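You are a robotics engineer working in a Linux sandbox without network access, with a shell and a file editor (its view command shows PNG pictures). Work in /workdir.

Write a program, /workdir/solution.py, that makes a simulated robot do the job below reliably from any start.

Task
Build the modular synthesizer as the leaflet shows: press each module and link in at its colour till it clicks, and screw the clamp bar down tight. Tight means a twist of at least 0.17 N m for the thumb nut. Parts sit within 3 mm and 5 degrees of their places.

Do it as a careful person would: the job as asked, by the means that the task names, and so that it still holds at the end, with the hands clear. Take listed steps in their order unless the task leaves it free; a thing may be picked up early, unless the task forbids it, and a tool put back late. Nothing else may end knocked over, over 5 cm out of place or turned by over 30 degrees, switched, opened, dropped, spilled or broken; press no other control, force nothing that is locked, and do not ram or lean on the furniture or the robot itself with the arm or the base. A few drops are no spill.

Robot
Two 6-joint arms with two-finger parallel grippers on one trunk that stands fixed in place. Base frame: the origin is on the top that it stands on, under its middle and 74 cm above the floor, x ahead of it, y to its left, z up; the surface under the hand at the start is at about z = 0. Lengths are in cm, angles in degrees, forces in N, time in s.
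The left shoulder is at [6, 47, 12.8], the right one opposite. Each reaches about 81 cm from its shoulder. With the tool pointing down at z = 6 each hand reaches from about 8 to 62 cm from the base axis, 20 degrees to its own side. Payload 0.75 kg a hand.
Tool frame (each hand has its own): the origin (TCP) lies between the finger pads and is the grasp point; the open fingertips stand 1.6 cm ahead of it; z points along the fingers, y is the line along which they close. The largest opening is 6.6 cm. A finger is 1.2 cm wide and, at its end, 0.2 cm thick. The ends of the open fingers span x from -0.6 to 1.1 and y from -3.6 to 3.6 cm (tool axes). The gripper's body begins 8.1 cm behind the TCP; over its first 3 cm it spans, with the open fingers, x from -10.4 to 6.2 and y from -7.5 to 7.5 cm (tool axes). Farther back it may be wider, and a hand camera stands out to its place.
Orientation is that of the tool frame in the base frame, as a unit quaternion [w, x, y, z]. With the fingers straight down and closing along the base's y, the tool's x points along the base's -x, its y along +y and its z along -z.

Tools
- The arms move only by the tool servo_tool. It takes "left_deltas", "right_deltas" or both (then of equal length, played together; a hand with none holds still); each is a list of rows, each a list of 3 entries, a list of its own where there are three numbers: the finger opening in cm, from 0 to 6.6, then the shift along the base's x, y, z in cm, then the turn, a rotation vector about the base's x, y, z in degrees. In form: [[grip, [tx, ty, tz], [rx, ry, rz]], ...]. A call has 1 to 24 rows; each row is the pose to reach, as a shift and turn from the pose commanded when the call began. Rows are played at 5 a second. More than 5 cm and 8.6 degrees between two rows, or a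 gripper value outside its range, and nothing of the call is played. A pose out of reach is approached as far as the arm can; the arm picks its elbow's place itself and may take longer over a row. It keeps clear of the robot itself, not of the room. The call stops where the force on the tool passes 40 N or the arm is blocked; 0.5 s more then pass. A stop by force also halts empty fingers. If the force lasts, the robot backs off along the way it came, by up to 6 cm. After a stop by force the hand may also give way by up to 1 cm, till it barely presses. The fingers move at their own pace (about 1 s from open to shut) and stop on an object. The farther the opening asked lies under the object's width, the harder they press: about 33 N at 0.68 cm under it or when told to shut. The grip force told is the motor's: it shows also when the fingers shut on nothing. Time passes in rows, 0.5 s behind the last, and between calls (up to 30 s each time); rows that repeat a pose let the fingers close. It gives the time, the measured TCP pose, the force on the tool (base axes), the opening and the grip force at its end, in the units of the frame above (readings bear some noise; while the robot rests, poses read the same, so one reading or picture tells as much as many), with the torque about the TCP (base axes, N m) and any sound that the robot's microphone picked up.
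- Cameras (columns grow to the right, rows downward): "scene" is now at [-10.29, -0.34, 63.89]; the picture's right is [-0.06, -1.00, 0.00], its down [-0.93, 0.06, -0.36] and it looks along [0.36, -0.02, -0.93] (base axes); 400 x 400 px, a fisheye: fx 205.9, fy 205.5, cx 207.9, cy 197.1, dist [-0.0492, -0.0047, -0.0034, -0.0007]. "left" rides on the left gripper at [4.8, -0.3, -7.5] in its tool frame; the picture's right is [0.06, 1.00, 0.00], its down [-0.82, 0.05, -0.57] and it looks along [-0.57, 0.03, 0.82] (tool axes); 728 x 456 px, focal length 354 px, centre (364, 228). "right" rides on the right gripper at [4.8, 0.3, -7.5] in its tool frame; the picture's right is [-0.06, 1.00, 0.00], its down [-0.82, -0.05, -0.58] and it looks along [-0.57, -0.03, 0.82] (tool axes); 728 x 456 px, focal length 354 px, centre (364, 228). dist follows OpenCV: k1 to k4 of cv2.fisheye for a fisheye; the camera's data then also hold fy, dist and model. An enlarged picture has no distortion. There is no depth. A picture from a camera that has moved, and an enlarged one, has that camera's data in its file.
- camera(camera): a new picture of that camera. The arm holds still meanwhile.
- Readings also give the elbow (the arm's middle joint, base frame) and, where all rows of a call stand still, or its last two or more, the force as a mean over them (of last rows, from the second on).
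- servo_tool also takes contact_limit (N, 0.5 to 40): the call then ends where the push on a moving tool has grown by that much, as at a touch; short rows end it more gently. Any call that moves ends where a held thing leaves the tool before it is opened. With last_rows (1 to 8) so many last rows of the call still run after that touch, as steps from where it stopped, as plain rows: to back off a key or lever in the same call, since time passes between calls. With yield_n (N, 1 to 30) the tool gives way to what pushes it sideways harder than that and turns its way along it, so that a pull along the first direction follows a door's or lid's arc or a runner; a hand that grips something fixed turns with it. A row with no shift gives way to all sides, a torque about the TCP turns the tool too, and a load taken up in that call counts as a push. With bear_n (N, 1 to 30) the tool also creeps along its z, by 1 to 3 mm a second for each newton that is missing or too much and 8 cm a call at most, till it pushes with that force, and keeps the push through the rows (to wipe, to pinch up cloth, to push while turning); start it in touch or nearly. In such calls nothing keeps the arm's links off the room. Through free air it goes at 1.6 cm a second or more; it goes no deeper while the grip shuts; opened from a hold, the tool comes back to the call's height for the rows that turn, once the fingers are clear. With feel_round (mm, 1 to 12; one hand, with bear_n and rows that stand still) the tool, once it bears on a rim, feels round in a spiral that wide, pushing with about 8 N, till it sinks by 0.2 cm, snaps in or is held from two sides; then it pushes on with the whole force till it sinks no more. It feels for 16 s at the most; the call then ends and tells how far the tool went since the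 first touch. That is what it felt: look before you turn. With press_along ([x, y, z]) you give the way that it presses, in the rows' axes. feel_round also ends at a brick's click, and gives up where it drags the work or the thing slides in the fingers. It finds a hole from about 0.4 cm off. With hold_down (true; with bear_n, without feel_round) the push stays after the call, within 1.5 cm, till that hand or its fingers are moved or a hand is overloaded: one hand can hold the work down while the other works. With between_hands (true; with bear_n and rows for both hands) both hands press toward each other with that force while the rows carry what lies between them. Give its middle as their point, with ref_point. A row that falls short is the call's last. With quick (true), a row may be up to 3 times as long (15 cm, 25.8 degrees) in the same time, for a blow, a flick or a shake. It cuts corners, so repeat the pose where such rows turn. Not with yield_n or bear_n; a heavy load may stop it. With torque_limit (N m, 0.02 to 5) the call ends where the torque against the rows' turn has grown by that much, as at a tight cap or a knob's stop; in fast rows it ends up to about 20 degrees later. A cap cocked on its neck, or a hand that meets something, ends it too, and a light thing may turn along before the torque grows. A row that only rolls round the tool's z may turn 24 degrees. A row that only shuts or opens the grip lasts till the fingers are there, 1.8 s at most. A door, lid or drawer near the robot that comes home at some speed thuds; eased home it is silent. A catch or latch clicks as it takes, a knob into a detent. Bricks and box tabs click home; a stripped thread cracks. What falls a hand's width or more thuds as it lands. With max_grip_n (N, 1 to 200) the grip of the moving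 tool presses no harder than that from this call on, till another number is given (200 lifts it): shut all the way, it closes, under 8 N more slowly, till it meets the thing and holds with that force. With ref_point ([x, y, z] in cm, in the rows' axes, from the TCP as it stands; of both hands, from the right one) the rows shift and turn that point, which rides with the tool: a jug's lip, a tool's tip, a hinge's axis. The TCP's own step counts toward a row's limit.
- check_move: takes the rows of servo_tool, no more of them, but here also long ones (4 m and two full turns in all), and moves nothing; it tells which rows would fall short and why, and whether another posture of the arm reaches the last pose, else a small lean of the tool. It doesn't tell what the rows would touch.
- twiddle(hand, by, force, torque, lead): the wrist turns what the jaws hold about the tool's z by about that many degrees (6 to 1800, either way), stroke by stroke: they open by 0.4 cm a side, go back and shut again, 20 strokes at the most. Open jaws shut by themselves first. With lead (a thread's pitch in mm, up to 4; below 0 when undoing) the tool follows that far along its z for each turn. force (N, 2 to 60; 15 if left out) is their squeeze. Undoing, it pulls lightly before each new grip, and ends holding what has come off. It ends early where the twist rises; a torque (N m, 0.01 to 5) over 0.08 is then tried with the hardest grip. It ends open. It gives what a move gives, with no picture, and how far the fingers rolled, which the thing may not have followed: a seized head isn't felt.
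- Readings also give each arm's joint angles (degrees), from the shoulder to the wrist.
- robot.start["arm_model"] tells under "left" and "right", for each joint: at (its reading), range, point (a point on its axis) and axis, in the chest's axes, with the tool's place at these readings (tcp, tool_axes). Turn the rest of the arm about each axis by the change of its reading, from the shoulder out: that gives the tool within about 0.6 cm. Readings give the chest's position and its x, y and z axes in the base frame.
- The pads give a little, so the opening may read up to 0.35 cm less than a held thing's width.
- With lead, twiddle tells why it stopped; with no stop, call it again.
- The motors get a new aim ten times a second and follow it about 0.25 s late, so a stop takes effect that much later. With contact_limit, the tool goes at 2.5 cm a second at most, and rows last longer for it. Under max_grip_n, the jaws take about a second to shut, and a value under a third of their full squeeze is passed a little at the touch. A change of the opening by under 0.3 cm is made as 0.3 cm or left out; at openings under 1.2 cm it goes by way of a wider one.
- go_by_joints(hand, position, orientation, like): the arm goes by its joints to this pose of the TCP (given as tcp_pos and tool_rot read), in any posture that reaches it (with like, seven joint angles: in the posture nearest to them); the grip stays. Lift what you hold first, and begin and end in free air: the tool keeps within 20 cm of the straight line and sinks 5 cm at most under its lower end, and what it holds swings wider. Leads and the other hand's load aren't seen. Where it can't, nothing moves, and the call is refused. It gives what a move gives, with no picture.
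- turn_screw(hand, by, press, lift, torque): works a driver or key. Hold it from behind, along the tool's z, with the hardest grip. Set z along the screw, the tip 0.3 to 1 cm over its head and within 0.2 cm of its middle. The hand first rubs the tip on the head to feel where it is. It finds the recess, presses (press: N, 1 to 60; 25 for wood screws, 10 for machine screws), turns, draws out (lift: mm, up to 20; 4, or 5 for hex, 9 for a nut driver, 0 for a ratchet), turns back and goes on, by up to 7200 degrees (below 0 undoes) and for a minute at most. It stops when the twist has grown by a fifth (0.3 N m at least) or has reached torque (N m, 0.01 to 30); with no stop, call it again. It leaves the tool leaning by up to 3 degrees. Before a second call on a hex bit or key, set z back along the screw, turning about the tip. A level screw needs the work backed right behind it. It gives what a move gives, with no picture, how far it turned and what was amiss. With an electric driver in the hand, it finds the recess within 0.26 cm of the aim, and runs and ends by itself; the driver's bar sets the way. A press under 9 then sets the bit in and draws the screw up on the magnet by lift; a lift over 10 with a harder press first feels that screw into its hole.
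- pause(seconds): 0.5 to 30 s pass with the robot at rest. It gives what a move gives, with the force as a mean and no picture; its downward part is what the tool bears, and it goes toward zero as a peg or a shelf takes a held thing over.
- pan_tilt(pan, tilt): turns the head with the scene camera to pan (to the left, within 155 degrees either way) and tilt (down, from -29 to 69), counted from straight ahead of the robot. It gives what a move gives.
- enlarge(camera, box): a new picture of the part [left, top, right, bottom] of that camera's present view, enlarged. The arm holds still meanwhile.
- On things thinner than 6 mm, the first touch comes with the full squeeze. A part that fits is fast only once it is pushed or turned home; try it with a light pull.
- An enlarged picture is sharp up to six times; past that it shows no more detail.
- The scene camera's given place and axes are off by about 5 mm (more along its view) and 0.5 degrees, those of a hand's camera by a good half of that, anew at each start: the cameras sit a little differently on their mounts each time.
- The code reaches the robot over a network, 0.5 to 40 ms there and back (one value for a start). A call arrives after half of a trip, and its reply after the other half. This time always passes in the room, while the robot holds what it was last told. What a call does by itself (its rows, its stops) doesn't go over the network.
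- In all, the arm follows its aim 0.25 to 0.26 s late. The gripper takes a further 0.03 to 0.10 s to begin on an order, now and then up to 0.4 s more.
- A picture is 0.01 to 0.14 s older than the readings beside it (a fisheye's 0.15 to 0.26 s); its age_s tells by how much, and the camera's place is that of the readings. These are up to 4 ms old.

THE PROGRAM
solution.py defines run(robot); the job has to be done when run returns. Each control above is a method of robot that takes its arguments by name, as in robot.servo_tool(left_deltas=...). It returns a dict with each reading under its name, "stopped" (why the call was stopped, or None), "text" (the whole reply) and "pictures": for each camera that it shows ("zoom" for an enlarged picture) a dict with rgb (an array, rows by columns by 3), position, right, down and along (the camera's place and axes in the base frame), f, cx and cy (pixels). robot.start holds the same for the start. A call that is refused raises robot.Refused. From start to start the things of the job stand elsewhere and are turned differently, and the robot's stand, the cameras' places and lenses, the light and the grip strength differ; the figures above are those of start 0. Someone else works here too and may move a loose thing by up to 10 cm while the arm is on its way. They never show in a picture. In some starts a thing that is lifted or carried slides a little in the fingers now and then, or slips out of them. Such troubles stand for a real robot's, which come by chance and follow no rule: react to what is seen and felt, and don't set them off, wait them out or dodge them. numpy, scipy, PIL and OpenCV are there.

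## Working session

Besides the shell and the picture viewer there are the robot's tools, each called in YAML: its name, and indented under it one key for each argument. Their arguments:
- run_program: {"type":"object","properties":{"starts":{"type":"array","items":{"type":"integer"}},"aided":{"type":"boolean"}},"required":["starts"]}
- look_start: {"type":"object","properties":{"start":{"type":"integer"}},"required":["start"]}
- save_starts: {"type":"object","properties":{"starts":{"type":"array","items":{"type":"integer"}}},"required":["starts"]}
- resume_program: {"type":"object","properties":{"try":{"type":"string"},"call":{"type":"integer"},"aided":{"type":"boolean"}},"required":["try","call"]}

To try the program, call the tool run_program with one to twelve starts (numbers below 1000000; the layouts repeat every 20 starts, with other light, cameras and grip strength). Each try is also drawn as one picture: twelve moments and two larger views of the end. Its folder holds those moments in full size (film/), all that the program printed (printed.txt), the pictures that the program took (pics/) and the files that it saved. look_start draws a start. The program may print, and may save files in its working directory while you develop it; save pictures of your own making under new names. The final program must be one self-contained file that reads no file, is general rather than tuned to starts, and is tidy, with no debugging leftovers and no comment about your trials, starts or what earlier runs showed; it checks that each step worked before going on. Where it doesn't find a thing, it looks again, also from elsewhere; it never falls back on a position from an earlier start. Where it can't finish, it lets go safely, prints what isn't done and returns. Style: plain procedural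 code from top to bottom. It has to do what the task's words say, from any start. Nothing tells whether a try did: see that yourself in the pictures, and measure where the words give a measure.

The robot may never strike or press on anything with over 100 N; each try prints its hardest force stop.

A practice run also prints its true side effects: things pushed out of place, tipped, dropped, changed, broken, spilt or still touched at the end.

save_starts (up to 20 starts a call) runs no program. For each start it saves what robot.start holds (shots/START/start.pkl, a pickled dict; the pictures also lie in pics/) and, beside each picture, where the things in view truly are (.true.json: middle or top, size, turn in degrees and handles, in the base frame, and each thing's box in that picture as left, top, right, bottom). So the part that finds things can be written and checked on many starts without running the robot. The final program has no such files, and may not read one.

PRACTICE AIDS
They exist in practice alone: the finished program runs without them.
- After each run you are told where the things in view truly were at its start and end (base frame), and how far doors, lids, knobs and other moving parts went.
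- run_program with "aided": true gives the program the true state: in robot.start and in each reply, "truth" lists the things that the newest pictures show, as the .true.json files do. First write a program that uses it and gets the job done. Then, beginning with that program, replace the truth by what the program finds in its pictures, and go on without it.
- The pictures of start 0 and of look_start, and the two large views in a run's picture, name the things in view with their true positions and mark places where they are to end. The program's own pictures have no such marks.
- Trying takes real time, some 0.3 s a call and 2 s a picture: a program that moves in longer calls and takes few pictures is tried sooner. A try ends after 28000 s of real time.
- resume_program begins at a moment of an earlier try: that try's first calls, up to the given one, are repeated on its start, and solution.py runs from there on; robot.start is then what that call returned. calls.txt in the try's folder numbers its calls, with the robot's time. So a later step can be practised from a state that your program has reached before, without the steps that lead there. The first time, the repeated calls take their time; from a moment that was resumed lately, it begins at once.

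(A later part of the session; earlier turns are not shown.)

```bash
cd /workdir && cat dev/f_look.py dev/g_plan.py
```

```text
# ---------------------------------------------------------------- looking

# Spreads of an arm's errors: at the start, and by how much they change over a long move.
ERRORS_AT_START = np.array([1.2, 0.5, 0.6, 3.0, 1.3, 2.0, 0.7, 0.7, 0.3])
ERRORS_DRIFT = np.array([0.15, 0.15, 0.15, 0.4, 0.35, 0.3, 0.12, 0.12, 0.08])


def camera_pose(picture):
    pose = shift(*picture["position"])
    pose[:3, :3] = Rotation.from_matrix(np.column_stack([picture[axis] for axis in ("right", "down", "along")])).as_matrix()
    return pose


def enlarge_scene(world, point, half):
    """An enlargement of the head camera's picture about a point."""
    lens = world.head.lens
    x, y, z = apply(inverse(world.head.pose), point)
    slant = np.arctan2(np.hypot(x, y), z)
    slant *= 1 + sum(k * slant ** (2 * n + 2) for n, k in enumerate(lens["dist"]))
    spot = unit(np.array([x, y])) * slant * (lens["f"], lens["fy"]) + (lens["cx"], lens["cy"])
    spot = np.clip(spot, half, np.array(lens["rgb"].shape[1::-1]) - half)
    return world.robot.enlarge(camera="scene", box=[*(spot - half).tolist(), *(spot + half).tolist()])["pictures"]["zoom"]


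def aim_head(world, pan, tilt):
    take(world, world.robot.pan_tilt(pan=pan, tilt=tilt))
    take(world, world.robot.pause(seconds=0.5))
    world.head.lens = world.robot.camera(camera="scene")["pictures"]["scene"]
    world.head.pose = camera_pose(world.head.lens)


def survey(world, aside=24):
    """A view of the whole table from the head, with the hands out of the way."""
    for arm in world.arms:
        park(world, arm, aside)
    picture = stitch([enlarge_scene(world, (x, y, 0), 54) for x in (37, 13) for y in (31, -1, -33)])
    world.head.tint = colour_cast(picture["rgb"], world.head.tint)
    return develop(picture, world.head, np.eye(4), world.head.tint)


def hand_view(world, arm):
    picture = take(world, world.robot.camera(camera=arm.name))["pictures"][arm.name]
    arm.tint = colour_cast(picture["rgb"], arm.tint)
    view = develop(picture, arm, arm.mount, arm.tint)
    view.riders = [(shape(finger_solids(FINGER_SHADE, arm.width)), np.eye(4))]
    return view


def find_mount(world, arm):
    """The open fingertips show where the camera truly sits on the hand."""
    roots = finger_solids(((-1.0, (-2, 2), (0.3, 2.2)), (-3.0, (-3, 2), (0.3, 3))), arm.width)
    tips = new_thing("fingers", "fingers", finger_solids(FINGER_TIP, arm.width, "hole") + roots, np.eye(4))
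    view, camera = hand_view(world, arm), SimpleNamespace(pose=arm.mount)
    view.body, view.mount, view.riders = camera, np.eye(4), []
    changes = np.array([shift(*step) for step in itertools.product(np.arange(-1, 1.01, 0.12), repeat=3)])
    camera.pose = inverse(changes[rate(view, outline(view, [], [tips]), changes).argmax()]) @ camera.pose
    fit([view], [], [tips], [(camera, spreads(0.3, 0.3, 0.3, 0.3))], (8, 4, 3), [arm.mount])
    if tips.match > 0.7:
        arm.mount = camera.pose
    return tips.match > 0.7


def in_view(world, view):
    things = [thing for thing in standing(world) if thing.kind in MIDDLES or thing is world.board]
    for thing in things:
        thing.sighted, thing.match = len(outline(view, standing(world), [thing]).owner), 0.0
    return [thing for thing in things if thing.sighted >= 12]


def register(world, arm, view, focus):
    """Fit the hand and the things in its view to each other, and learn the arm's errors from that."""
    way = np.abs(arm.joints - arm.looked_at).max()
    arm.doubt, arm.looked_at = arm.doubt + np.diag(ERRORS_DRIFT ** 2) * np.clip(way / 30, 0.15, 1), arm.joints
    effect = np.column_stack([jacobian(arm, arm.joints), np.eye(6)[:, :3]])
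    doubt, expected, wanted = effect @ arm.doubt @ effect.T, arm.pose, in_view(world, view)
    if not wanted:
        return False
    before = [thing.pose for thing in wanted]
    swivel(view, standing(world), wanted, np.clip(2.5 * np.sqrt(np.trace(doubt[3:, 3:])), 1.8, 9))
    left = fit([view], standing(world), wanted, [(arm, doubt)] + [(thing, doubt_of(thing)) for thing in wanted],
               (12, 7, 4, 3), [expected] + before)[:6, :6]
    for thing, pose in zip(wanted, before):
        if thing.match < 0.35 or not (thing is focus or thing is world.case):
            thing.pose = pose
    good = sum(thing.sighted * thing.match for thing in wanted) > 0.35 * sum(thing.sighted for thing in wanted)
    if good:
        gain, seen = arm.doubt @ effect.T @ np.linalg.inv(doubt), arm.pose
        for _ in range(2):
            arm.errors = arm.errors + gain @ gap(pose_at(arm, arm.joints), seen)
        arm.doubt = arm.doubt - gain @ (doubt - left) @ gain.T
    arm.pose = pose_at(arm, arm.joints)
    return good


def look(world, arm, focus=None):
    """Take a picture with a hand's camera and bring up to date how it holds its load, where it is and what it sees."""
    view, load = hand_view(world, arm), arm.load
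    if load:
        axes = block_diag(arm.pose[:3, :3], arm.pose[:3, :3])
        doubt = axes @ np.diag(np.square([0.25, 0.1, 0.25, 2, 6, 2])) @ axes.T
        fit([view], standing(world), [load], [(load, doubt)], (14, 8, 4, 3))
        load.likeness = likeness(view, standing(world), load)
        arm.carried = inverse(arm.pose) @ load.pose
        view.riders.append((load.shape, arm.carried))
    view.good = register(world, arm, view, focus)
    if load:
        load.pose = arm.pose @ arm.carried
    return view


def misjudged(world, arm):
    """By how much the head camera sees the load lie aside of where its hand takes it to be, reckoned from the case."""
    load, case, head, believed = arm.load, world.case, SimpleNamespace(pose=world.head.pose), arm.load.pose
    view = develop(enlarge_scene(world, (middle(load) + middle(case)) / 2, 40), head, np.eye(4), world.head.tint)
    things = standing(world) + [SimpleNamespace(shape=shape(HAND_BODY + finger_solids(FINGER_SHADE, arm.width)), pose=arm.pose)]
    fit([view], things + [load], [case], [(head, spreads(0.3, 0.3, 0.3, 0.3))], (12, 7, 4))
    if case.sighted > 150 and case.match < 0.25:
        raise Mishap("the case isn't where it was")
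    fit([view], things, [case, load], [(head, spreads(0.1, 0.1, 0.1, 0.1)), (load, spreads(0.25, 0.04, 0.4, 0.5))], (9, 5, 3))
    miss, load.pose = gap(believed, load.pose)[:3] * (1, 1, 0), believed
    return miss * (load.sighted > 20 and load.match > 0.5 and case.sighted > 60 and case.match > 0.4)


def viewpoints(world, arm, point, distance):
    """Poses from which a hand's camera has a point in plain view, the easiest first."""
    sight = turn(y=-19)[:3, 2]
    poses = np.array([shift(*point) @ turn(z=yaw) @ turn(y=lean) @ DOWN @ shift(*-(arm.mount[:3, 3] + sight * distance))
                      for yaw in range(0, 360, 30) for lean in (-24, -10, 5, 20, 40)])
    joints, eyes = joints_for(arm, poses), (poses @ arm.mount)[:, :3, 3]
    slants = np.degrees(np.arccos(unit(eyes - point)[:, 2]))
    costs = strain(joints, 5) + ((slants - 28) / 15) ** 2 + np.abs(joints - arm.joints).max(1) / 200
    things, skin = standing(world), hand_skin(OPEN)
    big = [thing for thing in things if thing.kind not in MIDDLES or size(middle(thing) - point) > 2]
    for index in np.argsort(costs)[:np.isfinite(costs).sum()]:
        if (cast(big, eyes[index], unit(point - eyes[index])[None])[0][0] > distance - 2
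                and room(things, arm, poses[index], skin) > 0.8):
            yield poses[index]


def look_at(world, point, distance, skip=0, arms=None, focus=None):
    """Look at a point with the nearer hand that can; skip passes over the easiest viewpoints."""
    for arm in arms or sorted(world.arms, key=lambda arm: size(arm.shoulder - point)):
        poses = list(itertools.islice(viewpoints(world, arm, point, distance), skip + 1))
        if poses:
            call_up(world, arm)
            if arm.grip < OPEN:
                fingers(world, arm, OPEN)
            travel(world, arm, poses[-1])
            return look(world, arm, focus)
    raise Mishap("neither hand can get a view")


def inspect(world, part):
    """Take a close look at a loose part and settle how it lies; False if it isn't about where it was."""
    spot, glimpsed = middle(part), False
    for attempt in range(4):
        view = look_at(world, spot, 13 + 0.7 * part.span, 4 * ((attempt + part.mishaps) % 4), focus=part)
        plain = tell_ends(world, view, part)
        known = (merit(world, view, part), part.pose, part.sighted, part.match, part.likeness)
        if part.kind in ("link", "nut") or not seen_well(part):
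            if hunt(world, view, part, foot(part), 0.8, askew(part)) < 1.05 * known[0] or not seen_well(part):
                _, part.pose, part.sighted, part.match, part.likeness = known
            plain = tell_ends(world, view, part)
        if seen_well(part) and part.match < 0.8 and mistaken(world, view, part):
            return False
        glimpsed |= seen_well(part)
        if (seen_well(part) and plain) or (attempt and not glimpsed):
            break
    return glimpsed


def review(world, view):
    """Find anew, in a view from the head, whatever isn't where it was last seen."""
    lost = []
    for part in world.parts:
        if part.fitted or any(arm.load is part for arm in world.arms):
            continue
        known = part.pose
        if known is not None:
            fit([view], standing(world), [part], [(part, doubt_of(part))])
            merit(world, view, part)
            part.pose = known
        if known is None or (part.sighted >= 10 and part.match + part.likeness < 0.8):
            lost.append((part, known))
            part.pose = known if part is world.case else None
    for part, known in lost:
        if not find_part(world, view, part) and part is world.case:
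            part.pose = known


def hidden_spots(world, eye, spots):
    """Those of these spots that can't be seen from a standpoint."""
    return cast(standing(world), eye, unit(spots - eye))[0] < np.linalg.norm(spots - eye, axis=1)


def search_by_hand(world, part):
    """Look with the hands' cameras into the case and wherever else the head can't see, the nearest places first."""
    spots = np.array([(x, y, floor(world, (x, y, 0)) + 0.6) for x in np.arange(4, 48, 1.5) for y in np.arange(-45, 45, 1.5)])
    spots = spots[(clearance(standing(world), spots) > 0.4) & hidden_spots(world, world.head.pose[:3, 3], spots)]
    spots = np.vstack([middle(world.case) + 4 * UP, spots[np.argsort(np.linalg.norm(spots - middle(world.case), axis=1))]])
    for _ in range(10):
        unseen = np.linalg.norm(spots - spots[0], axis=1) > 3
        with contextlib.suppress(Mishap):
            view = look_at(world, spots[0], 24, part.mishaps)
            if find_part(world, view, part) and inspect(world, part):
                return True
            unseen &= hidden_spots(world, camera_of(view)[:3, 3], spots) | (np.linalg.norm(spots - spots[0], axis=1) > 10)
        part.pose, spots = None, spots[unseen]
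        if not len(spots):
            break
    return False


def locate(world, part):
    """Find a loose part: where it was last seen, else anywhere on the table."""
    for aside in (None, 24, 4):
        if aside:
            for other in (part, *look_alikes(world, part)):
                other.pose = other.pose if other.fitted else None
            review(world, survey(world, aside))
        if part.pose is not None and inspect(world, part):
            return
    part.pose = None
    if not search_by_hand(world, part):
        raise Mishap("it can't be found")

# ---------------------------------------------------------------- planning grasps

STAND_OFF = 3.0
# By how much the fingers open wider than a part: as a rule, and what may be chosen from to pick it up.
SIDE_ROOM, SIDE_ROOMS = 1.0, (1.5, 1.0, 0.55)
MOVE_COST = 3.0
# kind: how far above its seat a part is let go, and how far it has to be lifted to come clear
LET_GO = {"module": 1.4, "link": 0.4, "nut": 0.7, "bar": 0.15}
HOVER = {"module": 2.6, "link": 0.9, "nut": 1.3, "bar": 2.9}
LIFT = {"module": 4.0, "link": 2.5, "nut": 2.5, "bar": 3.5}
# kind: how much wider than the part the fingers open at its seat
LET_GO_ROOM = {"module": 0.5, "link": 0.3, "nut": 0.5, "bar": 0.5}


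def holds_about(centre, across, width, leans, depths, cost=0.0, inward=-UP, offset=0.25):
    """Ways to pinch a part across an axis, leaning about that axis, with the tips at these depths past a centre."""
    holds, across = [], np.array(across, float)
    for lean, depth, side in itertools.product(leans, depths, (1, -1)):
        pose, along = shift(*centre), turn(*across * lean)[:3, :3] @ inward
        pose[:3, :3] = np.column_stack([np.cross(across * side, along), across * side, along])
        holds.append(SimpleNamespace(pose=pose @ shift(-offset, 0, depth - 1.6), width=width, lean=lean,
                                     cost=cost + 1.5 * (depths[0] - depth)))
    return holds


def either_way(*angles):
    return sorted({sign * a for a in angles for sign in (-1, 1)})


X, Y = np.eye(3)[:2]
HOLDS = {
    "module": (holds_about((0, 0, 1.9), X, 1.2, either_way(0, 15, 30), (1.05,))
               + holds_about((0, 0, 1.9), Y, 3.0, either_way(0, 20, 32, 40, 48, 58, 70, 82), (0.9,), 0.2)
               + [hold for inward in (X, -X) for hold in
                  holds_about((0, -2.8, -1.6), UP, 3.7, either_way(0, 20), (0.3,), 1.2, inward)]),
    "link": (holds_about((0, 0, 1.0), Y, 1.22, (0, 20, 45, 70), (0.5,))
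             + holds_about((0, 0, 0.85), X, 3.0, (0, 20, 32, 40, 48, 58), (0.4, 0.17, -0.05, -0.28), 0.2)
             + holds_about((0, 0, 0.85), X, 3.0, (72, 90, 110, 130, 145, 170), (0.4, 0.17, 0.0), 0.2)
             + holds_about((0, 0, 0.9), UP, 1.8, either_way(0, 20), (0.05, -0.15), 1.5, Y, 0.3)),
    "nut": (holds_about((0, 0, 1.03), Y, 2.5, (0,), (0.6, 0.3), offset=0.0)
            + holds_about((0, 0, 1.03), Y, 2.5, (22, 35, 45, 55, 90), (0.5, 0.3), 0.2)
            + holds_about((0, 0, 0.75), Y, 2.5, (125, 135, 145, 160, 180), (0.5, 0.3, 0.15), 0.2)
            + [hold for offset in (-0.15, 0.7) for hold in
               holds_about((0, 0, 1.03), Y, 2.5, range(0, 181, 20), (0.1,), 2.0, offset=offset)]),
    "bar": [hold for x in either_way(0, 2.5, 5) for hold in
            holds_about((x, 0, 0.45), Y, 1.4, either_way(0, 15, 30), (0.25, 0.0), 0.2 * abs(x))],
}


def open_stops(world, part):
    """Poses in which a part can be set down on the way: level, clear of other things and spread over the table."""
    others, stops = standing(world, part)[1:], []
    spots = np.array([(x, y, floor(world, (x, y, 0))) for x in np.arange(13, 41, 2.0) for y in np.arange(-38, 38.1, 2.0)])
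    space = clearance(others[1:], spots + (0, 0, 1.2), 9.0)
    as_it_lies = int(np.argmax([np.abs(rest[2, :2]) @ np.abs(part.pose[2, :2]) + rest[2, 2] * part.pose[2, 2]
                                for rest in RESTS[part.kind]]))
    rests = {"module": {0, 1, 2}, "nut": {0, 2, as_it_lies}, "link": {0, as_it_lies} - {1}, "bar": {0}}[part.kind]
    for rest, yaw in itertools.product([RESTS[part.kind][k] for k in rests], range(0, 360, 30)):
        if part.kind == "nut" and abs(rest[2, 2]) > 0.99 and yaw:
            continue
        skin, chosen = apply(resting(part, rest, yaw, (0, 0, 0)), part.skin), []
        outer = skin[ConvexHull(skin[:, :2]).vertices]
        corners = np.concatenate([outer[:, :2] + 0.8 * unit(outer[:, :2]), np.full((len(outer), 1), 0.3)], axis=1)
        for index in np.argsort(np.abs(spots[:, 1]) / 30 - np.minimum(space, 4 + part.span / 3), kind="stable"):
            spot = spots[index]
            if len(chosen) >= 14 or space[index] < 2.5:
                break
            if any(size(spot - other) < 4 + abs(spot[1]) / 4 for other in chosen):
                continue
            below = clearance([world.table, world.board], corners + spot)
            if np.ptp(below) < 0.05 and clearance(others[1:], skin + spot).min() > 1.2:
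                chosen.append(spot)
        stops += [resting(part, rest, yaw, spot) for spot in chosen]
    return stops


def hand_poses(part, pose):
    """Tool poses for each hold and each look-alike turn of a part."""
    return pose @ np.array(ALIKE[part.kind])[None] @ np.array([hold.pose for hold in HOLDS[part.kind]])[:, None]


def rough_costs(world, part, pose):
    """For each arm, hold and look-alike turn: the cost of holding a part there, things in the way aside."""
    tools = hand_poses(part, pose)
    lean = np.degrees(np.arccos(np.clip(-tools[..., 2, 2], -1, 1)))
    corners = np.concatenate([corners for _, corners in HAND_BODY] + [block((-0.3, 0.9), both(1.5), (1.6,))])
    lowest = (tools[..., 2:3, :3] @ corners.T).min((-1, -2)) + tools[..., 2, 3]
    fine = (lean < 62) & (lowest > floor(world, pose[:3, 3]) + 0.05)
    costs = np.full((len(world.arms),) + fine.shape, np.inf)
    for arm, cost in zip(world.arms, costs):
        tool = tools[fine]
        steps = (tool, tool @ shift(z=-STAND_OFF), shift(z=LIFT[part.kind] + 1) @ tool)
        cost[fine] = np.max([strain(joints_for(arm, step), 3) for step in steps], axis=0) + 0.6 * (lean[fine] / 45) ** 2
    return costs + np.array([hold.cost for hold in HOLDS[part.kind]])[:, None] / 2


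def tightness(world, part, arm, tool, width, side_rooms):
    """A cost for how near the hand comes to things at a grasp and on its ways there and back, and the opening that fits."""
    things = standing(world, part)
    for side_room in side_rooms:
        skin = hand_skin(width + side_room)
        if all(room(things, arm, pose, skin) > 0 for pose in (tool, tool @ shift(z=-STAND_OFF), shift(z=2) @ tool)):
            body = room(things, arm, tool, [column[-len(BODY_SKIN):] for column in skin])
            cost = 0.8 * max(0.0, 1 - body) + 4 * max(0.0, 0.8 - room([world.stand], arm, tool, skin))
            return cost + 2.0 * (side_room == SIDE_ROOMS[-1]), width + side_room
    return np.inf, None


def suits_seat(part, hold):
    """A nut is brought to its stud by a hand that stands over it, ready to turn it."""
    return part.kind != "nut" or (hold.lean == 0 and hold.cost < 1)


def plan(world, part, goal, tried=()):
    """The cheapest chain of moves to the goal, each an arm, a hold, the pose taken from and the pose brought to.

    Tool poses like those that have been tried already cost more.
    """
    holds, stops = HOLDS[part.kind], [part.pose, goal]
    costs = np.array([rough_costs(world, part, pose) for pose in stops])
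    costs[1][:, [not suits_seat(part, hold) for hold in holds]] = np.inf
    for tool in tried:
        costs[0] += 1.5 * (np.abs(inverse(tool) @ hand_poses(part, part.pose) - np.eye(4)) < (0.25, 0.25, 0.25, 2)).all((-1, -2))
    openings, best = {}, costs.min(-1).reshape(2, -1)
    while True:
        chains, reach, back = [], np.where(np.arange(len(stops)) == 0, 0.0, np.inf), []
        for count in range(1, 5):
            taken = reach[:, None] + best
            put = taken.min(0) + best + MOVE_COST
            back.append((taken.argmin(0), put.argmin(1)))
            reach = put.min(1)
            chains.append((reach[1], count))
            reach[:2] = np.inf
        total, count = min(chains)
        if len(stops) == 2 and total > 2 * MOVE_COST + 1:
            stops += open_stops(world, part)
            costs = np.concatenate([costs] + [rough_costs(world, part, pose)[None] for pose in stops[2:]])
            best = costs.min(-1).reshape(len(stops), -1)
            if len(stops) > 2:
                continue
        if not np.isfinite(total):
            return None
        moves, end, sound = [], 1, True
        for sources, keys in back[count - 1::-1]:
            key = keys[end]
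            arm, hold = divmod(key, len(holds))
            poses = []
            for stop in (end, sources[key]):
                twin = costs[stop, arm, hold].argmin()
                poses.append(stops[stop] @ ALIKE[part.kind][twin])
                if sound and (stop, key, twin) not in openings:
                    side_rooms = {0: SIDE_ROOMS, 1: [LET_GO_ROOM[part.kind]]}.get(stop, [SIDE_ROOM])
                    extra, openings[stop, key, twin] = tightness(world, part, world.arms[arm], poses[-1] @ holds[hold].pose,
                                                                 holds[hold].width, side_rooms)
                    costs[stop, arm, hold, twin] += extra
                    best[stop, key], sound = costs[stop, arm, hold].min(), extra == 0
            moves.insert(0, SimpleNamespace(arm=world.arms[arm], hold=holds[hold], end=poses[0], start=poses[1],
                                            opening=openings.get((stop, key, twin))))
            end = sources[key]
        if sound:
            return moves
```

```bash
cd /workdir && cat dev/h_handle.py dev/h2_fasten.py dev/i_job.py
```

```text
# ---------------------------------------------------------------- picking up and putting down

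# kind: a part that stops this far above its place has caught on an edge; from this height on it is in far enough
CAUGHT = {"module": 1.0, "link": 0.12, "nut": 0.3, "bar": 0.45}
ENOUGH = {"module": 0.0, "link": 0.05, "nut": -0.3, "bar": -0.15}
# kind: how far short of its place a part is aimed, along the hand camera's view
AIM_SHORT = {"module": 0.0, "link": 0.08, "nut": 0.0, "bar": 0.0}
# Shifts for further tries: along the hand camera's view, where it judges worst, and across it.
ASIDE = ((0, 0), (-0.18, 0), (0, 0), (0.18, 0), (0, 0.18), (0, -0.18), (-0.36, 0), (0.36, 0),
         (-0.2, -0.2), (0.2, 0.2), (-0.2, 0.2), (0.2, -0.2), (-0.55, 0), (0.55, 0))


def holding(arm):
    return arm.hold.width - 0.45 < arm.width < arm.hold.width + 0.3


def sight(world, arm, thing):
    """Look, and make sure that the hand's load is still in it and that a thing is where it was."""
    look(world, arm, thing)
    if arm.load and not (holding(arm) and arm.load.match + 0.3 * arm.load.likeness > 0.5):
        raise Mishap("it has slipped in the fingers")
    if thing and thing.sighted > 25 and thing.match < (0.2 if thing is world.case else 0.35):
        raise Mishap(f"the {thing.name} isn't where it was")


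def home_in(world, arm, thing, goal):
    """Bring the tool to goal(), a pose that depends on what the camera sees, till a look confirms it."""
    for _ in range(4):
        sight(world, arm, thing)
        if off_by(arm, goal()) < 0.15:
            return
        settle(world, arm, goal())


def centred(carried, hold):
    """Closing fingers turn a part square to their pads and push it to the middle."""
    due = inverse(hold.pose)
    return moved(due, gap(due, carried) * (1, 0, 1, 0, 1, 0))


def pick(world, part, move):
    arm, part.pose = move.arm, move.start
    arm.hold, before = move.hold, move.hold.pose @ shift(z=-STAND_OFF)
    call_up(world, arm)
    fingers(world, arm, move.opening)
    travel(world, arm, part.pose @ before)
    home_in(world, arm, part, lambda: part.pose @ before)
    grasp = part.pose @ arm.hold.pose
    grasp = shift(z=max(0.0, -room([world.table, world.board], arm, grasp, hand_skin(arm.width)))) @ grasp
    straight(world, arm, grasp @ shift(z=-0.5))
    if (inverse(arm.pose) @ grasp)[2, 3] > 1.0 and arm.force @ grasp[:3, 2] < -10:
        raise Mishap("a finger has met it")
    settle(world, arm, grasp, 0.1, 3)
    fingers(world, arm, 0)
    if not holding(arm):
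        raise Mishap("the fingers missed it")
    arm.load, arm.carried, arm.origin = part, centred(inverse(arm.pose) @ part.pose, arm.hold), arm.pose
    straight(world, arm, shift(z=LIFT[part.kind]) @ arm.pose)
    sight(world, arm, None)


def let_go(world, arm, play_cm=0.5):
    """Open the fingers just enough and draw them away."""
    arm.load = None
    if arm.grip < arm.width - 0.2:
        fingers(world, arm, arm.width + play_cm + 0.12, touching=True)
    straight(world, arm, arm.pose @ shift(z=-STAND_OFF))


def set_down(world, arm, tool):
    """Lay the load on the table, with the hand at about this pose."""
    travel(world, arm, shift(z=3.5) @ tool)
    settle(world, arm, shift(z=1.5) @ tool, 0.3)
    lower(world, arm, tool, 1.5, -0.5)
    let_go(world, arm)


def put_back(world, arm):
    """Lay the load down as it was taken, at the nearest free place."""
    things, skin = standing(world), hand_skin(arm.width + SIDE_ROOM)
    for step in sorted(itertools.product(range(-21, 22, 3), repeat=2), key=size):
        tool = shift(*step) @ arm.origin
        points = apply(tool @ arm.carried, arm.load.skin)
        floors = [floor(world, point) for point in points[ConvexHull(points[:, :2]).vertices]]
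        drop = floors[0] - points[:, 2].min()
        tool, points = shift(z=drop) @ tool, points + drop * UP
        if (np.ptp(floors) == 0 and points[:, 0].min() > 4 and clearance(things[2:], points).min() > 1.0
                and clearance(things[:2], points).min() > -0.1 and room(things, arm, shift(z=0.4) @ tool, skin) > 0
                and all(np.isfinite(strain(joints_for(arm, shift(z=z) @ tool), 1)) for z in (0, 3.5))):
            return set_down(world, arm, tool)
    set_down(world, arm, arm.origin)


def insert(world, arm, place):
    """Lower the load into a place in the case; where it catches on an edge, lift it and try a little aside."""
    def tool(height):
        return shift(z=height) @ world.case.pose @ place @ inverse(arm.carried)

    kind = arm.load.kind
    travel(world, arm, tool(LIFT[kind] + 2))
    home_in(world, arm, world.case, lambda: tool(LIFT[kind]))
    for aside in ASIDE:
        if room(standing(world), arm, tool(0.3), hand_skin(arm.width)) < -0.2:
            raise Mishap("it sits askew in the fingers")
        settle(world, arm, tool(HOVER[kind]), 0.3)
        home_in(world, arm, world.case, lambda: tool(HOVER[kind]))
        ahead = turn(z=heading((arm.pose @ arm.mount)[:3, 2]))
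        aim = shift(*apply(ahead, (aside[0] - AIM_SHORT[kind], aside[1], 0)) - misjudged(world, arm)) @ tool(0)
        settle(world, arm, shift(z=HOVER[kind] - 0.25) @ aim, 0.07, 4)
        world.clicked = False
        if lower(world, arm, aim, HOVER[kind] - 0.25, -0.5, 1.6 * CAUGHT[kind], ENOUGH[kind]) < CAUGHT[kind]:
            return
    raise Mishap("it won't go in")


def carry(world, part, tried):
    """Bring a part into its seat, by way of other places where it has to be taken anew; the hand keeps hold."""
    for _ in range(6):
        locate(world, part)
        moves = plan(world, part, world.case.pose @ shift(z=LET_GO[part.kind]) @ part.seat, tried)
        if not moves:
            raise Mishap("no hand can take it as it lies")
        arm, end, place = moves[0].arm, moves[0].end, inverse(world.case.pose) @ moves[0].end
        tried.append(moves[0].start @ moves[0].hold.pose)
        pick(world, part, moves[0])
        if len(moves) > 1:
            set_down(world, arm, end @ inverse(arm.carried))
            continue
        if part.kind == "nut":
            tool = end @ arm.hold.pose
            place = place @ turn(z=joints_for(arm, tool)[5] - turning_range(world, arm, tool)[0])
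        part.arm = arm
        return insert(world, arm, place)
    raise Mishap("it keeps lying awkwardly")


# ---------------------------------------------------------------- pressing and screwing

THREAD, LEAD = 0.58, 0.1  # how far a nut has to go down its stud, and how far it goes in a turn
TIGHT, AIMED_TWIST, RESISTING = 0.17, 0.25, 0.07  # N m


def confirm(world, arm, part):
    """Make sure by a look that a part sits in its seat."""
    part.pose = seat = world.case.pose @ part.seat
    look(world, arm, part)
    if part.sighted < 10:
        look_at(world, middle(part), 16, focus=part)
    if part.match < 0.4 or size(gap(seat, part.pose)[:3]) > 0.45 or angle(seat[:3, 2], part.pose[:3, 2]) > 5:
        raise Mishap("it doesn't sit right")


def press(world, part):
    """Push a part home with the shut fingertips, harder and harder till it clicks."""
    top, options = apply(shift(z=LET_GO[part.kind]) @ part.seat, (0, 0, part.shape.high[2])), []
    for arm, yaw in itertools.product(world.arms, range(0, 360, 90)):
        place = shift(*top) @ turn(z=yaw) @ DOWN @ shift(-0.3, 0, -1.6)
        tool = world.case.pose @ place
        spare = room(standing(world, part), arm, tool, hand_skin(0))
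        cost = max(strain(joints_for(arm, shift(z=z) @ tool), 2) for z in (0, 3)) + size(arm.pose[:3, 3] - tool[:3, 3]) / 100
        options.append((cost + (spare < 0.1) * (5 - spare), arm, place))
    cost, arm, place = min(options, key=lambda entry: entry[0])
    if not np.isfinite(cost):
        raise Mishap("neither hand can stand over it")
    call_up(world, arm)
    fingers(world, arm, 0)
    travel(world, arm, shift(z=3.0) @ world.case.pose @ place)
    home_in(world, arm, world.case, lambda: shift(z=2.0) @ world.case.pose @ place)
    sight(world, arm, part)
    if part.kind == "link" and size(gap(world.case.pose @ part.seat, part.pose)[:2]) > 0.45:
        raise Mishap("it stands beside its seat")
    tool = world.case.pose @ place
    settle(world, arm, shift(z=1.3) @ tool)
    lower(world, arm, tool, 1.3, -LET_GO[part.kind] - 0.5)
    for force in range(9, 33 if part.was_home else 46, 3):
        if world.clicked or arm.pose[2, 3] < tool[2, 3] - LET_GO[part.kind] - 0.6 or bear_down(world, arm, tool, force):
            break
    straight(world, arm, shift(z=2.0) @ tool)
    if not (world.clicked or part.was_home):
        raise Mishap("it didn't click")
    confirm(world, arm, part)


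def turning_range(world, arm, tool):
    """The widest span of the last joint's angle over which the hand stands clear at a nut."""
    things, skin, now = [t for t in standing(world) if t.kind != "nut"], hand_skin(3.5), joints_for(arm, tool)[5]
    angles = np.arange(LOW[5] + 4, HIGH[5] - 4, 10)
    clear = [room(things, arm, tool @ turn(z=roll - now), skin) > 0 for roll in angles]
    runs = [[roll for roll, _ in run] for free, run in itertools.groupby(zip(angles, clear), lambda entry: entry[1]) if free]
    widest = max(runs, key=len, default=[])
    if len(widest) < 5:
        raise Mishap("there is no room to turn it")
    return widest[0], widest[-1]


def roll_to(world, arm, roll):
    """Turn the last joint alone."""
    path = np.linspace(arm.aim, np.append(arm.aim[:5], roll), int(abs(roll - arm.aim[5]) / 7) + 2)[1:]
    if play(world, arm, path, touching=True):
        raise Mishap("the wrist was stopped")


def stroke(world, part, last):
    """Turn the held nut on till the wrist is at its last angle or the nut stands; tells the hardest twist that it took.

    The twist is what the wrist's torque has beyond its usual value, which is the joint's own friction.
    Fingers that slip on a tight nut roll off it sideways.
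    """
    arm, twists, free = part.arm, [0.0], part.arm.pose[:2, 3]
    slacken(world, arm)
    while arm.aim[5] < last - 1 and np.mean(twists[-2:]) < AIMED_TWIST and sum(twist > RESISTING for twist in twists) < 10:
        step = min(4 if max(twists[-3:]) > RESISTING else 18, last - arm.aim[5])
        roll_to(world, arm, arm.aim[5] + step)
        part.turned += step
        part.torques.append(arm.torque[2])
        twists.append(arm.torque[2] - np.median(part.torques[:30]))
        if max(twists) < RESISTING:
            free = arm.pose[:2, 3]
        if not holding(arm) or (max(twists) > 1.5 * RESISTING and size(arm.pose[:2, 3] - free) > 0.45):
            break
    return max(np.convolve(twists, (0.5, 0.5)))


def start_thread(world, part):
    """Give a nut that has just been set on its stud the first stroke."""
    arm = part.arm
    part.hold, part.turned, part.torques, arm.load = arm.hold, 0.0, [], None
    stroke(world, part, turning_range(world, arm, arm.pose)[1])


def screw(world, part):
    """Run a nut down its stud, stroke by stroke, till it takes more than the twist that is asked for."""
    def tool(roll):
        part.pose = world.case.pose @ part.seat @ shift(z=max(THREAD - LEAD * part.turned / 360, 0))
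        pose = part.pose @ part.hold.pose
        return pose @ turn(z=roll - joints_for(arm, pose)[5])

    arm, twists, opening = part.arm, [], part.hold.width + SIDE_ROOM
    first, last = turning_range(world, arm, tool(0))
    call_up(world, arm)
    arm.hold = part.hold
    fingers(world, arm, opening)
    travel(world, arm, shift(z=STAND_OFF) @ tool(first))
    home_in(world, arm, world.case, lambda: shift(z=2) @ tool(first))
    settle(world, arm, tool(first))
    for _ in range(int(3200 / (last - first))):
        home_in(world, arm, world.case, lambda: tool(first))
        fingers(world, arm, 0, touching=True)
        if not holding(arm):
            raise Mishap("the fingers missed it")
        twists.append(stroke(world, part, last))
        if twists[-1] >= AIMED_TWIST or sum(twist > TIGHT for twist in twists) > 2:
            break
        fingers(world, arm, opening, touching=True)
        roll_to(world, arm, first)
        arm.aim = arm.joints
    let_go(world, arm)
    if max(twists) < TIGHT:
        raise Mishap("it doesn't get tight")
    confirm(world, arm, part)

# ---------------------------------------------------------------- the job


def connect(robot):
    """The robot, the things that stand fixed and the parts, whose places aren't known yet."""
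    world = SimpleNamespace(robot=robot, arms=[], clutter=[], clicked=False, popped=False,
                            head=SimpleNamespace(tint=np.ones(3)))
    for name in ("left", "right"):
        shoulder = np.add(robot.start["chest position"], robot.start["arm_model"][name]["point"][1])
        world.arms.append(SimpleNamespace(name=name, shoulder=shoulder, errors=np.zeros(9), doubt=np.diag(ERRORS_AT_START ** 2),
                                          way=np.zeros(6), grip=OPEN, load=None, unsure=True, tint=np.ones(3)))
    take(world, robot.start)
    for arm in world.arms:
        arm.aim = arm.looked_at = arm.joints
        arm.command = solve(arm, shift(*arm.pose[:3, 3] + 0.6 * UP) @ DOWN)
        arm.mount = inverse(arm.pose) @ camera_pose(robot.start["pictures"][arm.name])
    world.table = new_thing("table", "table", [("table", block((-15, 62), both(72), (-20, 0)))], np.eye(4))
    world.stand = new_thing("stand", "stand", stand_solids(), np.eye(4))
    world.board = new_thing("board", "board", board_solids())
    world.leaflet = new_thing("leaflet", "leaflet", leaflet_solids())
    world.case = new_thing("case", "case", case_solids())
    world.parts = [world.case]
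    seats = ([(f"{colour} module", "module", module_solids(colour), shift((bay - 1.5) * PITCH))
              for bay, colour in enumerate(MODULES)]
             + [("clamp bar", "bar", bar_solids(), shift(0, STUD_Y, PANEL))]
             + [(f"{side} thumb nut", "nut", nut_solids(), shift(x, STUD_Y, PANEL + BAR_HEIGHT))
                for side, x in zip(("left", "right"), both(STUD_X))]
             + [(f"{colour} link", "link", link_solids(colour), shift((1 - place) * PITCH, JACK_ROW, JACK_TOP))
                for place, colour in enumerate(LINKS)])
    for name, kind, solids, seat in seats:
        world.parts.append(new_thing(name, kind, solids))
        world.parts[-1].seat = seat
    return world


def find_all(world, view):
    """Find the kit in a view from the head: the large things first, and last those that are easily mistaken."""
    if not (find_board(world, view) and find_part(world, view, world.case)):
        raise Mishap("the board with the case can't be found")
    for kinds in (("bar",), ("module",), ("link", "nut")):
        if "link" in kinds:
            find_clutter(world, view)
        for part in sorted(world.parts, key=lambda part: "white" in part.name):
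            if part.kind in kinds:
                find_part(world, view, part)


def calibrate(world, arm):
    """Let a hand learn where its camera sits and where it truly is."""
    for x in (9, 6, 13):
        call_up(world, arm)
        travel(world, arm, shift(x, 0.47 * arm.shoulder[1], 18) @ DOWN)
        if find_mount(world, arm):
            break
    for distance, skip in ((30, 0), (22, 3)):
        look_at(world, middle(world.case) + 2 * UP, distance, skip, [arm])


def get_bearings(world):
    """Raise the hands, find the kit and calibrate both hands; failing that, look again with the head turned."""
    for arm in world.arms:
        play(world, arm, divide(arm, [arm.joints, np.clip(arm.joints + (0, -14, 10, 0, 0, 0), LOW, HIGH)], 3.0))
    for pan, tilt, aside in ((0, 62, 24), (6, 58, 4), (-6, 65, 4)):
        try:
            aim_head(world, pan, tilt)
            find_all(world, survey(world, aside))
            for arm in world.arms:
                calibrate(world, arm)
            return True
        except (Mishap, world.robot.Refused) as trouble:
            print(f"Getting its bearings: {trouble}")
    return False


def in_seat(world, part):
    """Whether a close look shows a part in its seat, be it not yet home."""
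    known, part.pose = part.pose, world.case.pose @ shift(z=LET_GO[part.kind] / 2) @ part.seat
    view = look_at(world, middle(part), 13 + 0.5 * part.span)
    for height in (LET_GO[part.kind], 0):
        part.pose = world.case.pose @ shift(z=height) @ part.seat
        fit([view], standing(world), [part], [(part, doubt_of(part))])
        tell_ends(world, view, part)
        merit(world, view, part)
        miss = gap(world.case.pose @ part.seat, part.pose)
        if seen_well(part) and size(miss[:2]) < 0.4 and miss[2] < LET_GO[part.kind] + 0.25 and size(miss[3:]) < 10:
            return True
    part.pose = known
    return False


def draw_back(world):
    """Take the hands off whatever they are close to."""
    for arm in world.arms:
        if arm.load and not holding(arm):
            arm.load.pose, arm.load = None, None
        if arm.load and room(standing(world), arm, arm.pose, load_skin(arm)) < 1.0:
            straight(world, arm, shift(z=LIFT[arm.load.kind]) @ arm.pose)
        elif not arm.load and room(standing(world), arm, arm.pose, hand_skin(arm.width)) < 1.0:
            let_go(world, arm)


def recover(world):
    """After a mishap: draw back, look over the table anew and lay down what a hand still holds."""
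    draw_back(world)
    review(world, survey(world))
    for arm in world.arms:
        if arm.load:
            put_back(world, arm)


def fit_part(world, part):
    """Bring a part to its seat and fasten it there, beginning anew after a mishap; tells whether that worked."""
    tried, placed, world.clicked = [], part.was_home, False
    for attempt in range(10):
        try:
            if attempt:
                recover(world)
            if not (placed and in_seat(world, part)):
                placed = part.was_home = False
                carry(world, part, tried)
                placed = True
                if part.kind == "nut":
                    start_thread(world, part)
                let_go(world, part.arm, LET_GO_ROOM[part.kind])
            if part.kind == "nut":
                screw(world, part)
            elif part.kind == "bar":
                confirm(world, part.arm, part)
            else:
                press(world, part)
            return True
        except (Mishap, world.robot.Refused) as trouble:
            print(f"{part.name}: {trouble}")
            part.mishaps += 1
    return False


def mark(world, part, fitted):
    """A fitted part counts as one with the case."""
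    part.fitted, part.was_home, part.pose = fitted, True, world.case.pose @ part.seat
    world.case.solids = case_solids() + [(colour, apply(other.seat, corners)) for other in world.parts if other.fitted
                                         for colour, corners in other.solids if colour != "tin"]
    world.case.shape = shape(world.case.solids)


def assemble(world):
    """Fit the parts in the leaflet's order; after a pop, those of the same kind are pressed home once more."""
    for _ in range(3 * len(world.parts)):
        part = next((part for part in world.parts[1:] if not part.fitted), None)
        if part is None or not fit_part(world, part):
            return
        for other in world.parts:
            if world.popped and other.fitted and other.kind == part.kind != "nut":
                mark(world, other, False)
        mark(world, part, True)
        world.popped = False


def wind_up(world):
    """Lay down what a hand still holds and take both hands clear."""
    for _ in range(3):
        with contextlib.suppress(Mishap, world.robot.Refused):
            draw_back(world)
            for arm in world.arms:
                if arm.load:
                    put_back(world, arm)
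                park(world, arm)
            return


def run(robot):
    world = connect(robot)
    if get_bearings(world):
        assemble(world)
    wind_up(world)
    left = [part.name for part in world.parts[1:] if not part.fitted]
    print("Not done: " + ", ".join(left) if left else "All parts are fitted.")
```

```bash
cd /workdir && cat dev/z_debug.py && cat tools/drop.py && cat tools/twist.sh && ls tools shots | head -80
```

```text
# ================================================================ DEV ONLY
import time, traceback, pickle, builtins, functools
np.set_printoptions(precision=2, suppress=True, linewidth=200)
DBG = SimpleNamespace(calls=0, log=None, truth={}, world=None, t=0, depth=0, looks=0, shown=[])


def print(*a):
    DBG.log.write(f"[{DBG.calls} {DBG.t:.0f}s] " + "  " * DBG.depth + " ".join(str(x) for x in a) + "\n"); DBG.log.flush()
    if str(a[0]).startswith(("Not", "All", "!", "Stopped")) or (len(a) == 1 and ": " in str(a[0])):
        if a not in DBG.shown: builtins.print(*a)
        DBG.shown.append(a)


class Spy:
    def __init__(self, robot):
        self.r, self.start, self.Refused = robot, robot.start, robot.Refused

    def __getattr__(self, name):
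        def call(**k):
            o = getattr(self.r, name)(**k)
            DBG.grip = max(o.get("left_grip_force", 0), o.get("right_grip_force", 0))
            DBG.calls += 1; DBG.t = o.get("time_s", DBG.t)
            for t in o.get("truth") or []:
                DBG.truth.setdefault(t["name"], {})
            if o.get("truth"):
                for n in {t["name"] for t in o["truth"]}:
                    DBG.truth[n] = [t for t in o["truth"] if t["name"] == n]
            odd = [l for l in o.get("text", "").split("\n") if not l.startswith(("left_", "right_", "time_s", "chest", "head pan", "truth"))]
            DBG.odd = [l for l in odd if l.strip() and 'joints allow' not in l] if name == "servo_tool" else ""
            if name not in ("camera", "enlarge") and (o.get("stopped") or name == "twiddle" or any(w in o.get("text", "") for w in ("heard", "felt", "sank"))):
                print("   reply", name, [l for l in odd if "joints allow" not in l])
            return o
        return call


def truth_note(thing):
    key = {"case": "synthesizer case"}.get(thing.name, "nut" if thing.kind == "nut" else thing.name.split()[0] + (" shorting" if thing.kind == "link" else " "))
    found = [t for n, ts in DBG.truth.items() if key in n for t in ts]
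    if not found or thing.kind not in MIDDLES:
        return ""
    t = min(found, key=lambda t: size(middle(thing) - t["centre"]))
    return f"err {middle(thing) - t['centre']} tilt {angle(thing.pose[:3, 2], UP):.0f}/{t['tilt']}"


def overlay(view, things, name):
    im = view.rgb.clip(0, 255).astype(np.uint8)
    for u in outline(view, things, [t for t in things if t.kind in MIDDLES or t.kind == "board"], 4).pixels:
        x, y = np.round(u).astype(int); im[y, x] = (0, 255, 255); im[min(y + 1, len(im) - 1), x] = (0, 255, 255)
    cv2.putText(im, name, (4, 16), cv2.FONT_HERSHEY_SIMPLEX, 0.55, (255, 255, 0), 2)
    cv2.imwrite(name + ".jpg", im[..., ::-1], [cv2.IMWRITE_JPEG_QUALITY, 90])


def traced(name, after=None):
    f = globals()[name]
    def g(*a, **k):
        if not after:
            print(name, *[getattr(x, "name", "") for x in a]); DBG.depth += 1
        try:
            r = f(*a, **k)
        except Mishap as e:
            if not after: print("MISHAP", e)
            raise
        finally:
            if not after: DBG.depth -= 1
        if after: after(r, *a, **k)
        return r
    globals()[name] = g


def after_look(view, world, arm, *a, **k):
    riders, view.riders = view.riders, view.riders[:1]
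    things = standing(world) + [arm.load] * bool(arm.load)
    overlay(view, things, f"L{DBG.calls:04d}")
    view.riders = riders
    with open("states.pkl", "ab") as f:
        pickle.dump(dict(call=DBG.calls, arm=arm.name, pose=arm.pose, mount=arm.mount, width=arm.width, tint=arm.tint, errors=[a.errors for a in world.arms], joints=[a.joints for a in world.arms],
                         load=arm.load and arm.load.name, board=world.board.pose, leaflet=world.leaflet.pose, clutter=[c.solids for c in world.clutter], parts={p.name: (p.pose, p.fitted) for p in world.parts}), f)
    print("look", arm.name, view.good, "err", arm.errors, "|", "; ".join(f"{t.name} {t.sighted}/{t.match:.2f}" + (" " + truth_note(t) if DBG.truth else "") for t in things if t.kind in MIDDLES and t.sighted >= 12),
          *(("| carried", gap(inverse(arm.hold.pose), arm.carried), f"w {arm.width} like {arm.load.likeness:.2f}") if arm.load else ()))


def after_plan(m, world, part, *a, **k):
    print("plan", m and " > ".join(f"{x.arm.name[0]} w{x.hold.width} l{x.hold.lean} ({angle(-(x.start @ x.hold.pose)[:3, 2], UP):.0f}/{angle(-(x.end @ x.hold.pose)[:3, 2], UP):.0f}) from {x.start[:3, 3]} t{angle(x.start[:3, 2], UP):.0f} to {x.end[:3, 3]}" for x in m))


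for name in "get_bearings survey carry locate inspect pick insert set_down put_back press screw fit_part recover in_seat confirm search_by_hand".split():
    if name in globals(): traced(name)
traced("look", after_look); traced("plan", after_plan)
traced("find_mount", lambda r, w, a: print("mount", a.name, r, a.mount[:3, 3]))
traced("connect", lambda w, r: setattr(DBG, "world", w))
traced("find_part", lambda r, w, v, p, *a: print("find", p.name, r, r and (middle(p), round(angle(p.pose[:3, 2], UP)), truth_note(p))))
traced("hunt", lambda r, w, v, p, *a: v.body is w.head or print("hunt", p.name, round(r), middle(p), "tilt", round(angle(p.pose[:3, 2], UP)), f"{p.sighted}/{p.match:.2f}/{p.likeness:.2f}"))
traced("settle", lambda r, w, a, g, *x, **k: off_by(a, g) > 0.12 and print("settle left", gap(a.pose, g), a.force))
traced("lower", lambda r, w, a, tool, *x: print("LOWER", a.load and a.load.name, round(r, 2), gap(tool, a.pose)[:2], "F", a.force[2]))
traced("stroke", lambda r, w, p, last: print("STROKE", round(p.turned), round(r, 2), "idle", round(np.median(p.torques[:30]), 3), np.array(p.torques[-6:]) if r > 0.07 else "", "w", p.arm.width, "grip", DBG.grip, "case", w.case.pose[:2, 3], round(heading(w.case.pose[:3, 0]), 1)))
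traced("turning_range", lambda r, w, a, t: print("range", a.name, r))
traced("bear_down", lambda r, w, a, t, f: (w.clicked or r) and print("PRESS", f, gap(t, a.pose)[:3], a.force, w.clicked))
traced("favour", lambda r, v, t, p, *a: print("favour", p.name, round(r, 2)))
traced("mistaken", lambda r, w, v, p: r and print("mistaken", p.name, middle(p)))
traced("relief", lambda r, v, p: print("relief", round(r, 2)))
real_develop = develop


def develop(*a):
    DBG.view = real_develop(*a)
    return DBG.view


def after_head(r, world, arm):
    hand = SimpleNamespace(shape=shape(HAND_BODY + finger_solids(FINGER_SHADE, arm.width)), pose=arm.pose, kind="hand")
    overlay(DBG.view, standing(world) + [arm.load, hand], f"H{DBG.calls:04d}")
    print("HEAD", arm.load.name, r[:2], f"{arm.load.sighted}/{arm.load.match:.2f} case {world.case.sighted}/{world.case.match:.2f}", *((truth_note(arm.load), truth_note(world.case)) if DBG.truth else ()))


traced("misjudged", after_head)
traced("survey", lambda v, w, *a: cv2.imwrite(f"S{DBG.calls:04d}.jpg", v.rgb.clip(0, 255).astype(np.uint8)[..., ::-1]))
real_play = play


def play(world, arm, path, *a, **k):
    before = arm.joints
    r = real_play(world, arm, path, *a, **k)
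    DBG.moves.write(f"[{DBG.calls}] {arm.name[0]} n{len(path)} q {arm.joints} want {path[-1] - before} left {path[-1] - arm.joints} = {gap(forward(arm, arm.joints), forward(arm, path[-1]))} F {arm.force} w {arm.width} {r or ''} {DBG.odd}\n"); DBG.moves.flush()
    return r


real_run = run


def run(robot):
    DBG.log, DBG.moves = open("log.txt", "w"), open("moves.txt", "w"); t0 = time.process_time()
    try:
        real_run(Spy(robot))
    except Exception:
        print("!", ''.join(l for l in traceback.format_exc().splitlines(True) if l.startswith(('  File','<run','Val','Typ','Ind','Key','Att','Nam','Ref','num','Zer')) and ', in g' not in l).replace('File "solution.py", line','')[-500:])
    print("! calls", DBG.calls, "cpu", round(time.process_time() - t0))

real_insert, DROPPED = insert, set()


def insert(world, arm, place):
    part = arm.load
    if part.name not in DROPPED:
        DROPPED.add(part.name)
        rng = np.random.default_rng(int(abs(world.robot.start["left_tcp_pos"][0] * 1000)) + len(DROPPED))
        goal = shift(z=LIFT[part.kind] + 2) @ world.case.pose @ place @ inverse(arm.carried)
        if rng.random() < 0.8:
            for _ in range(10):
                p = shift(*rng.uniform(-3, 3, 2), rng.uniform(-1, 4)) @ goal
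                if np.isfinite(strain(joints_for(arm, p), 2)) and room(standing(world), arm, p, load_skin(arm)) > 0.5:
                    goal = p
                    break
            travel(world, arm, goal)
            print("DROP", part.name, middle(part))
            fingers(world, arm, min(arm.width + 2.5, OPEN)); fingers(world, arm, 0)
            raise Mishap("test drop")
    return real_insert(world, arm, place)
for r in runs/$1*; do echo -n "${r#runs/} "; awk '/STROKE/{l=$0} /confirm/&&l{split(l,a,"STROKE"); split(a[2],b," "); printf "%s deg %s Nm idle %s | ", b[1],b[2],b[4]; l=""}' $r/log.txt; echo; done
shots:
0
1
10
11
12
13
14
15
16
17
18
19
2
3
4
5
6
7
8
9

tools:
crop.py
dimfit.py
drop.py
lg.sh
mont.py
sum.sh
surv.py
twist.sh
vis.py
```

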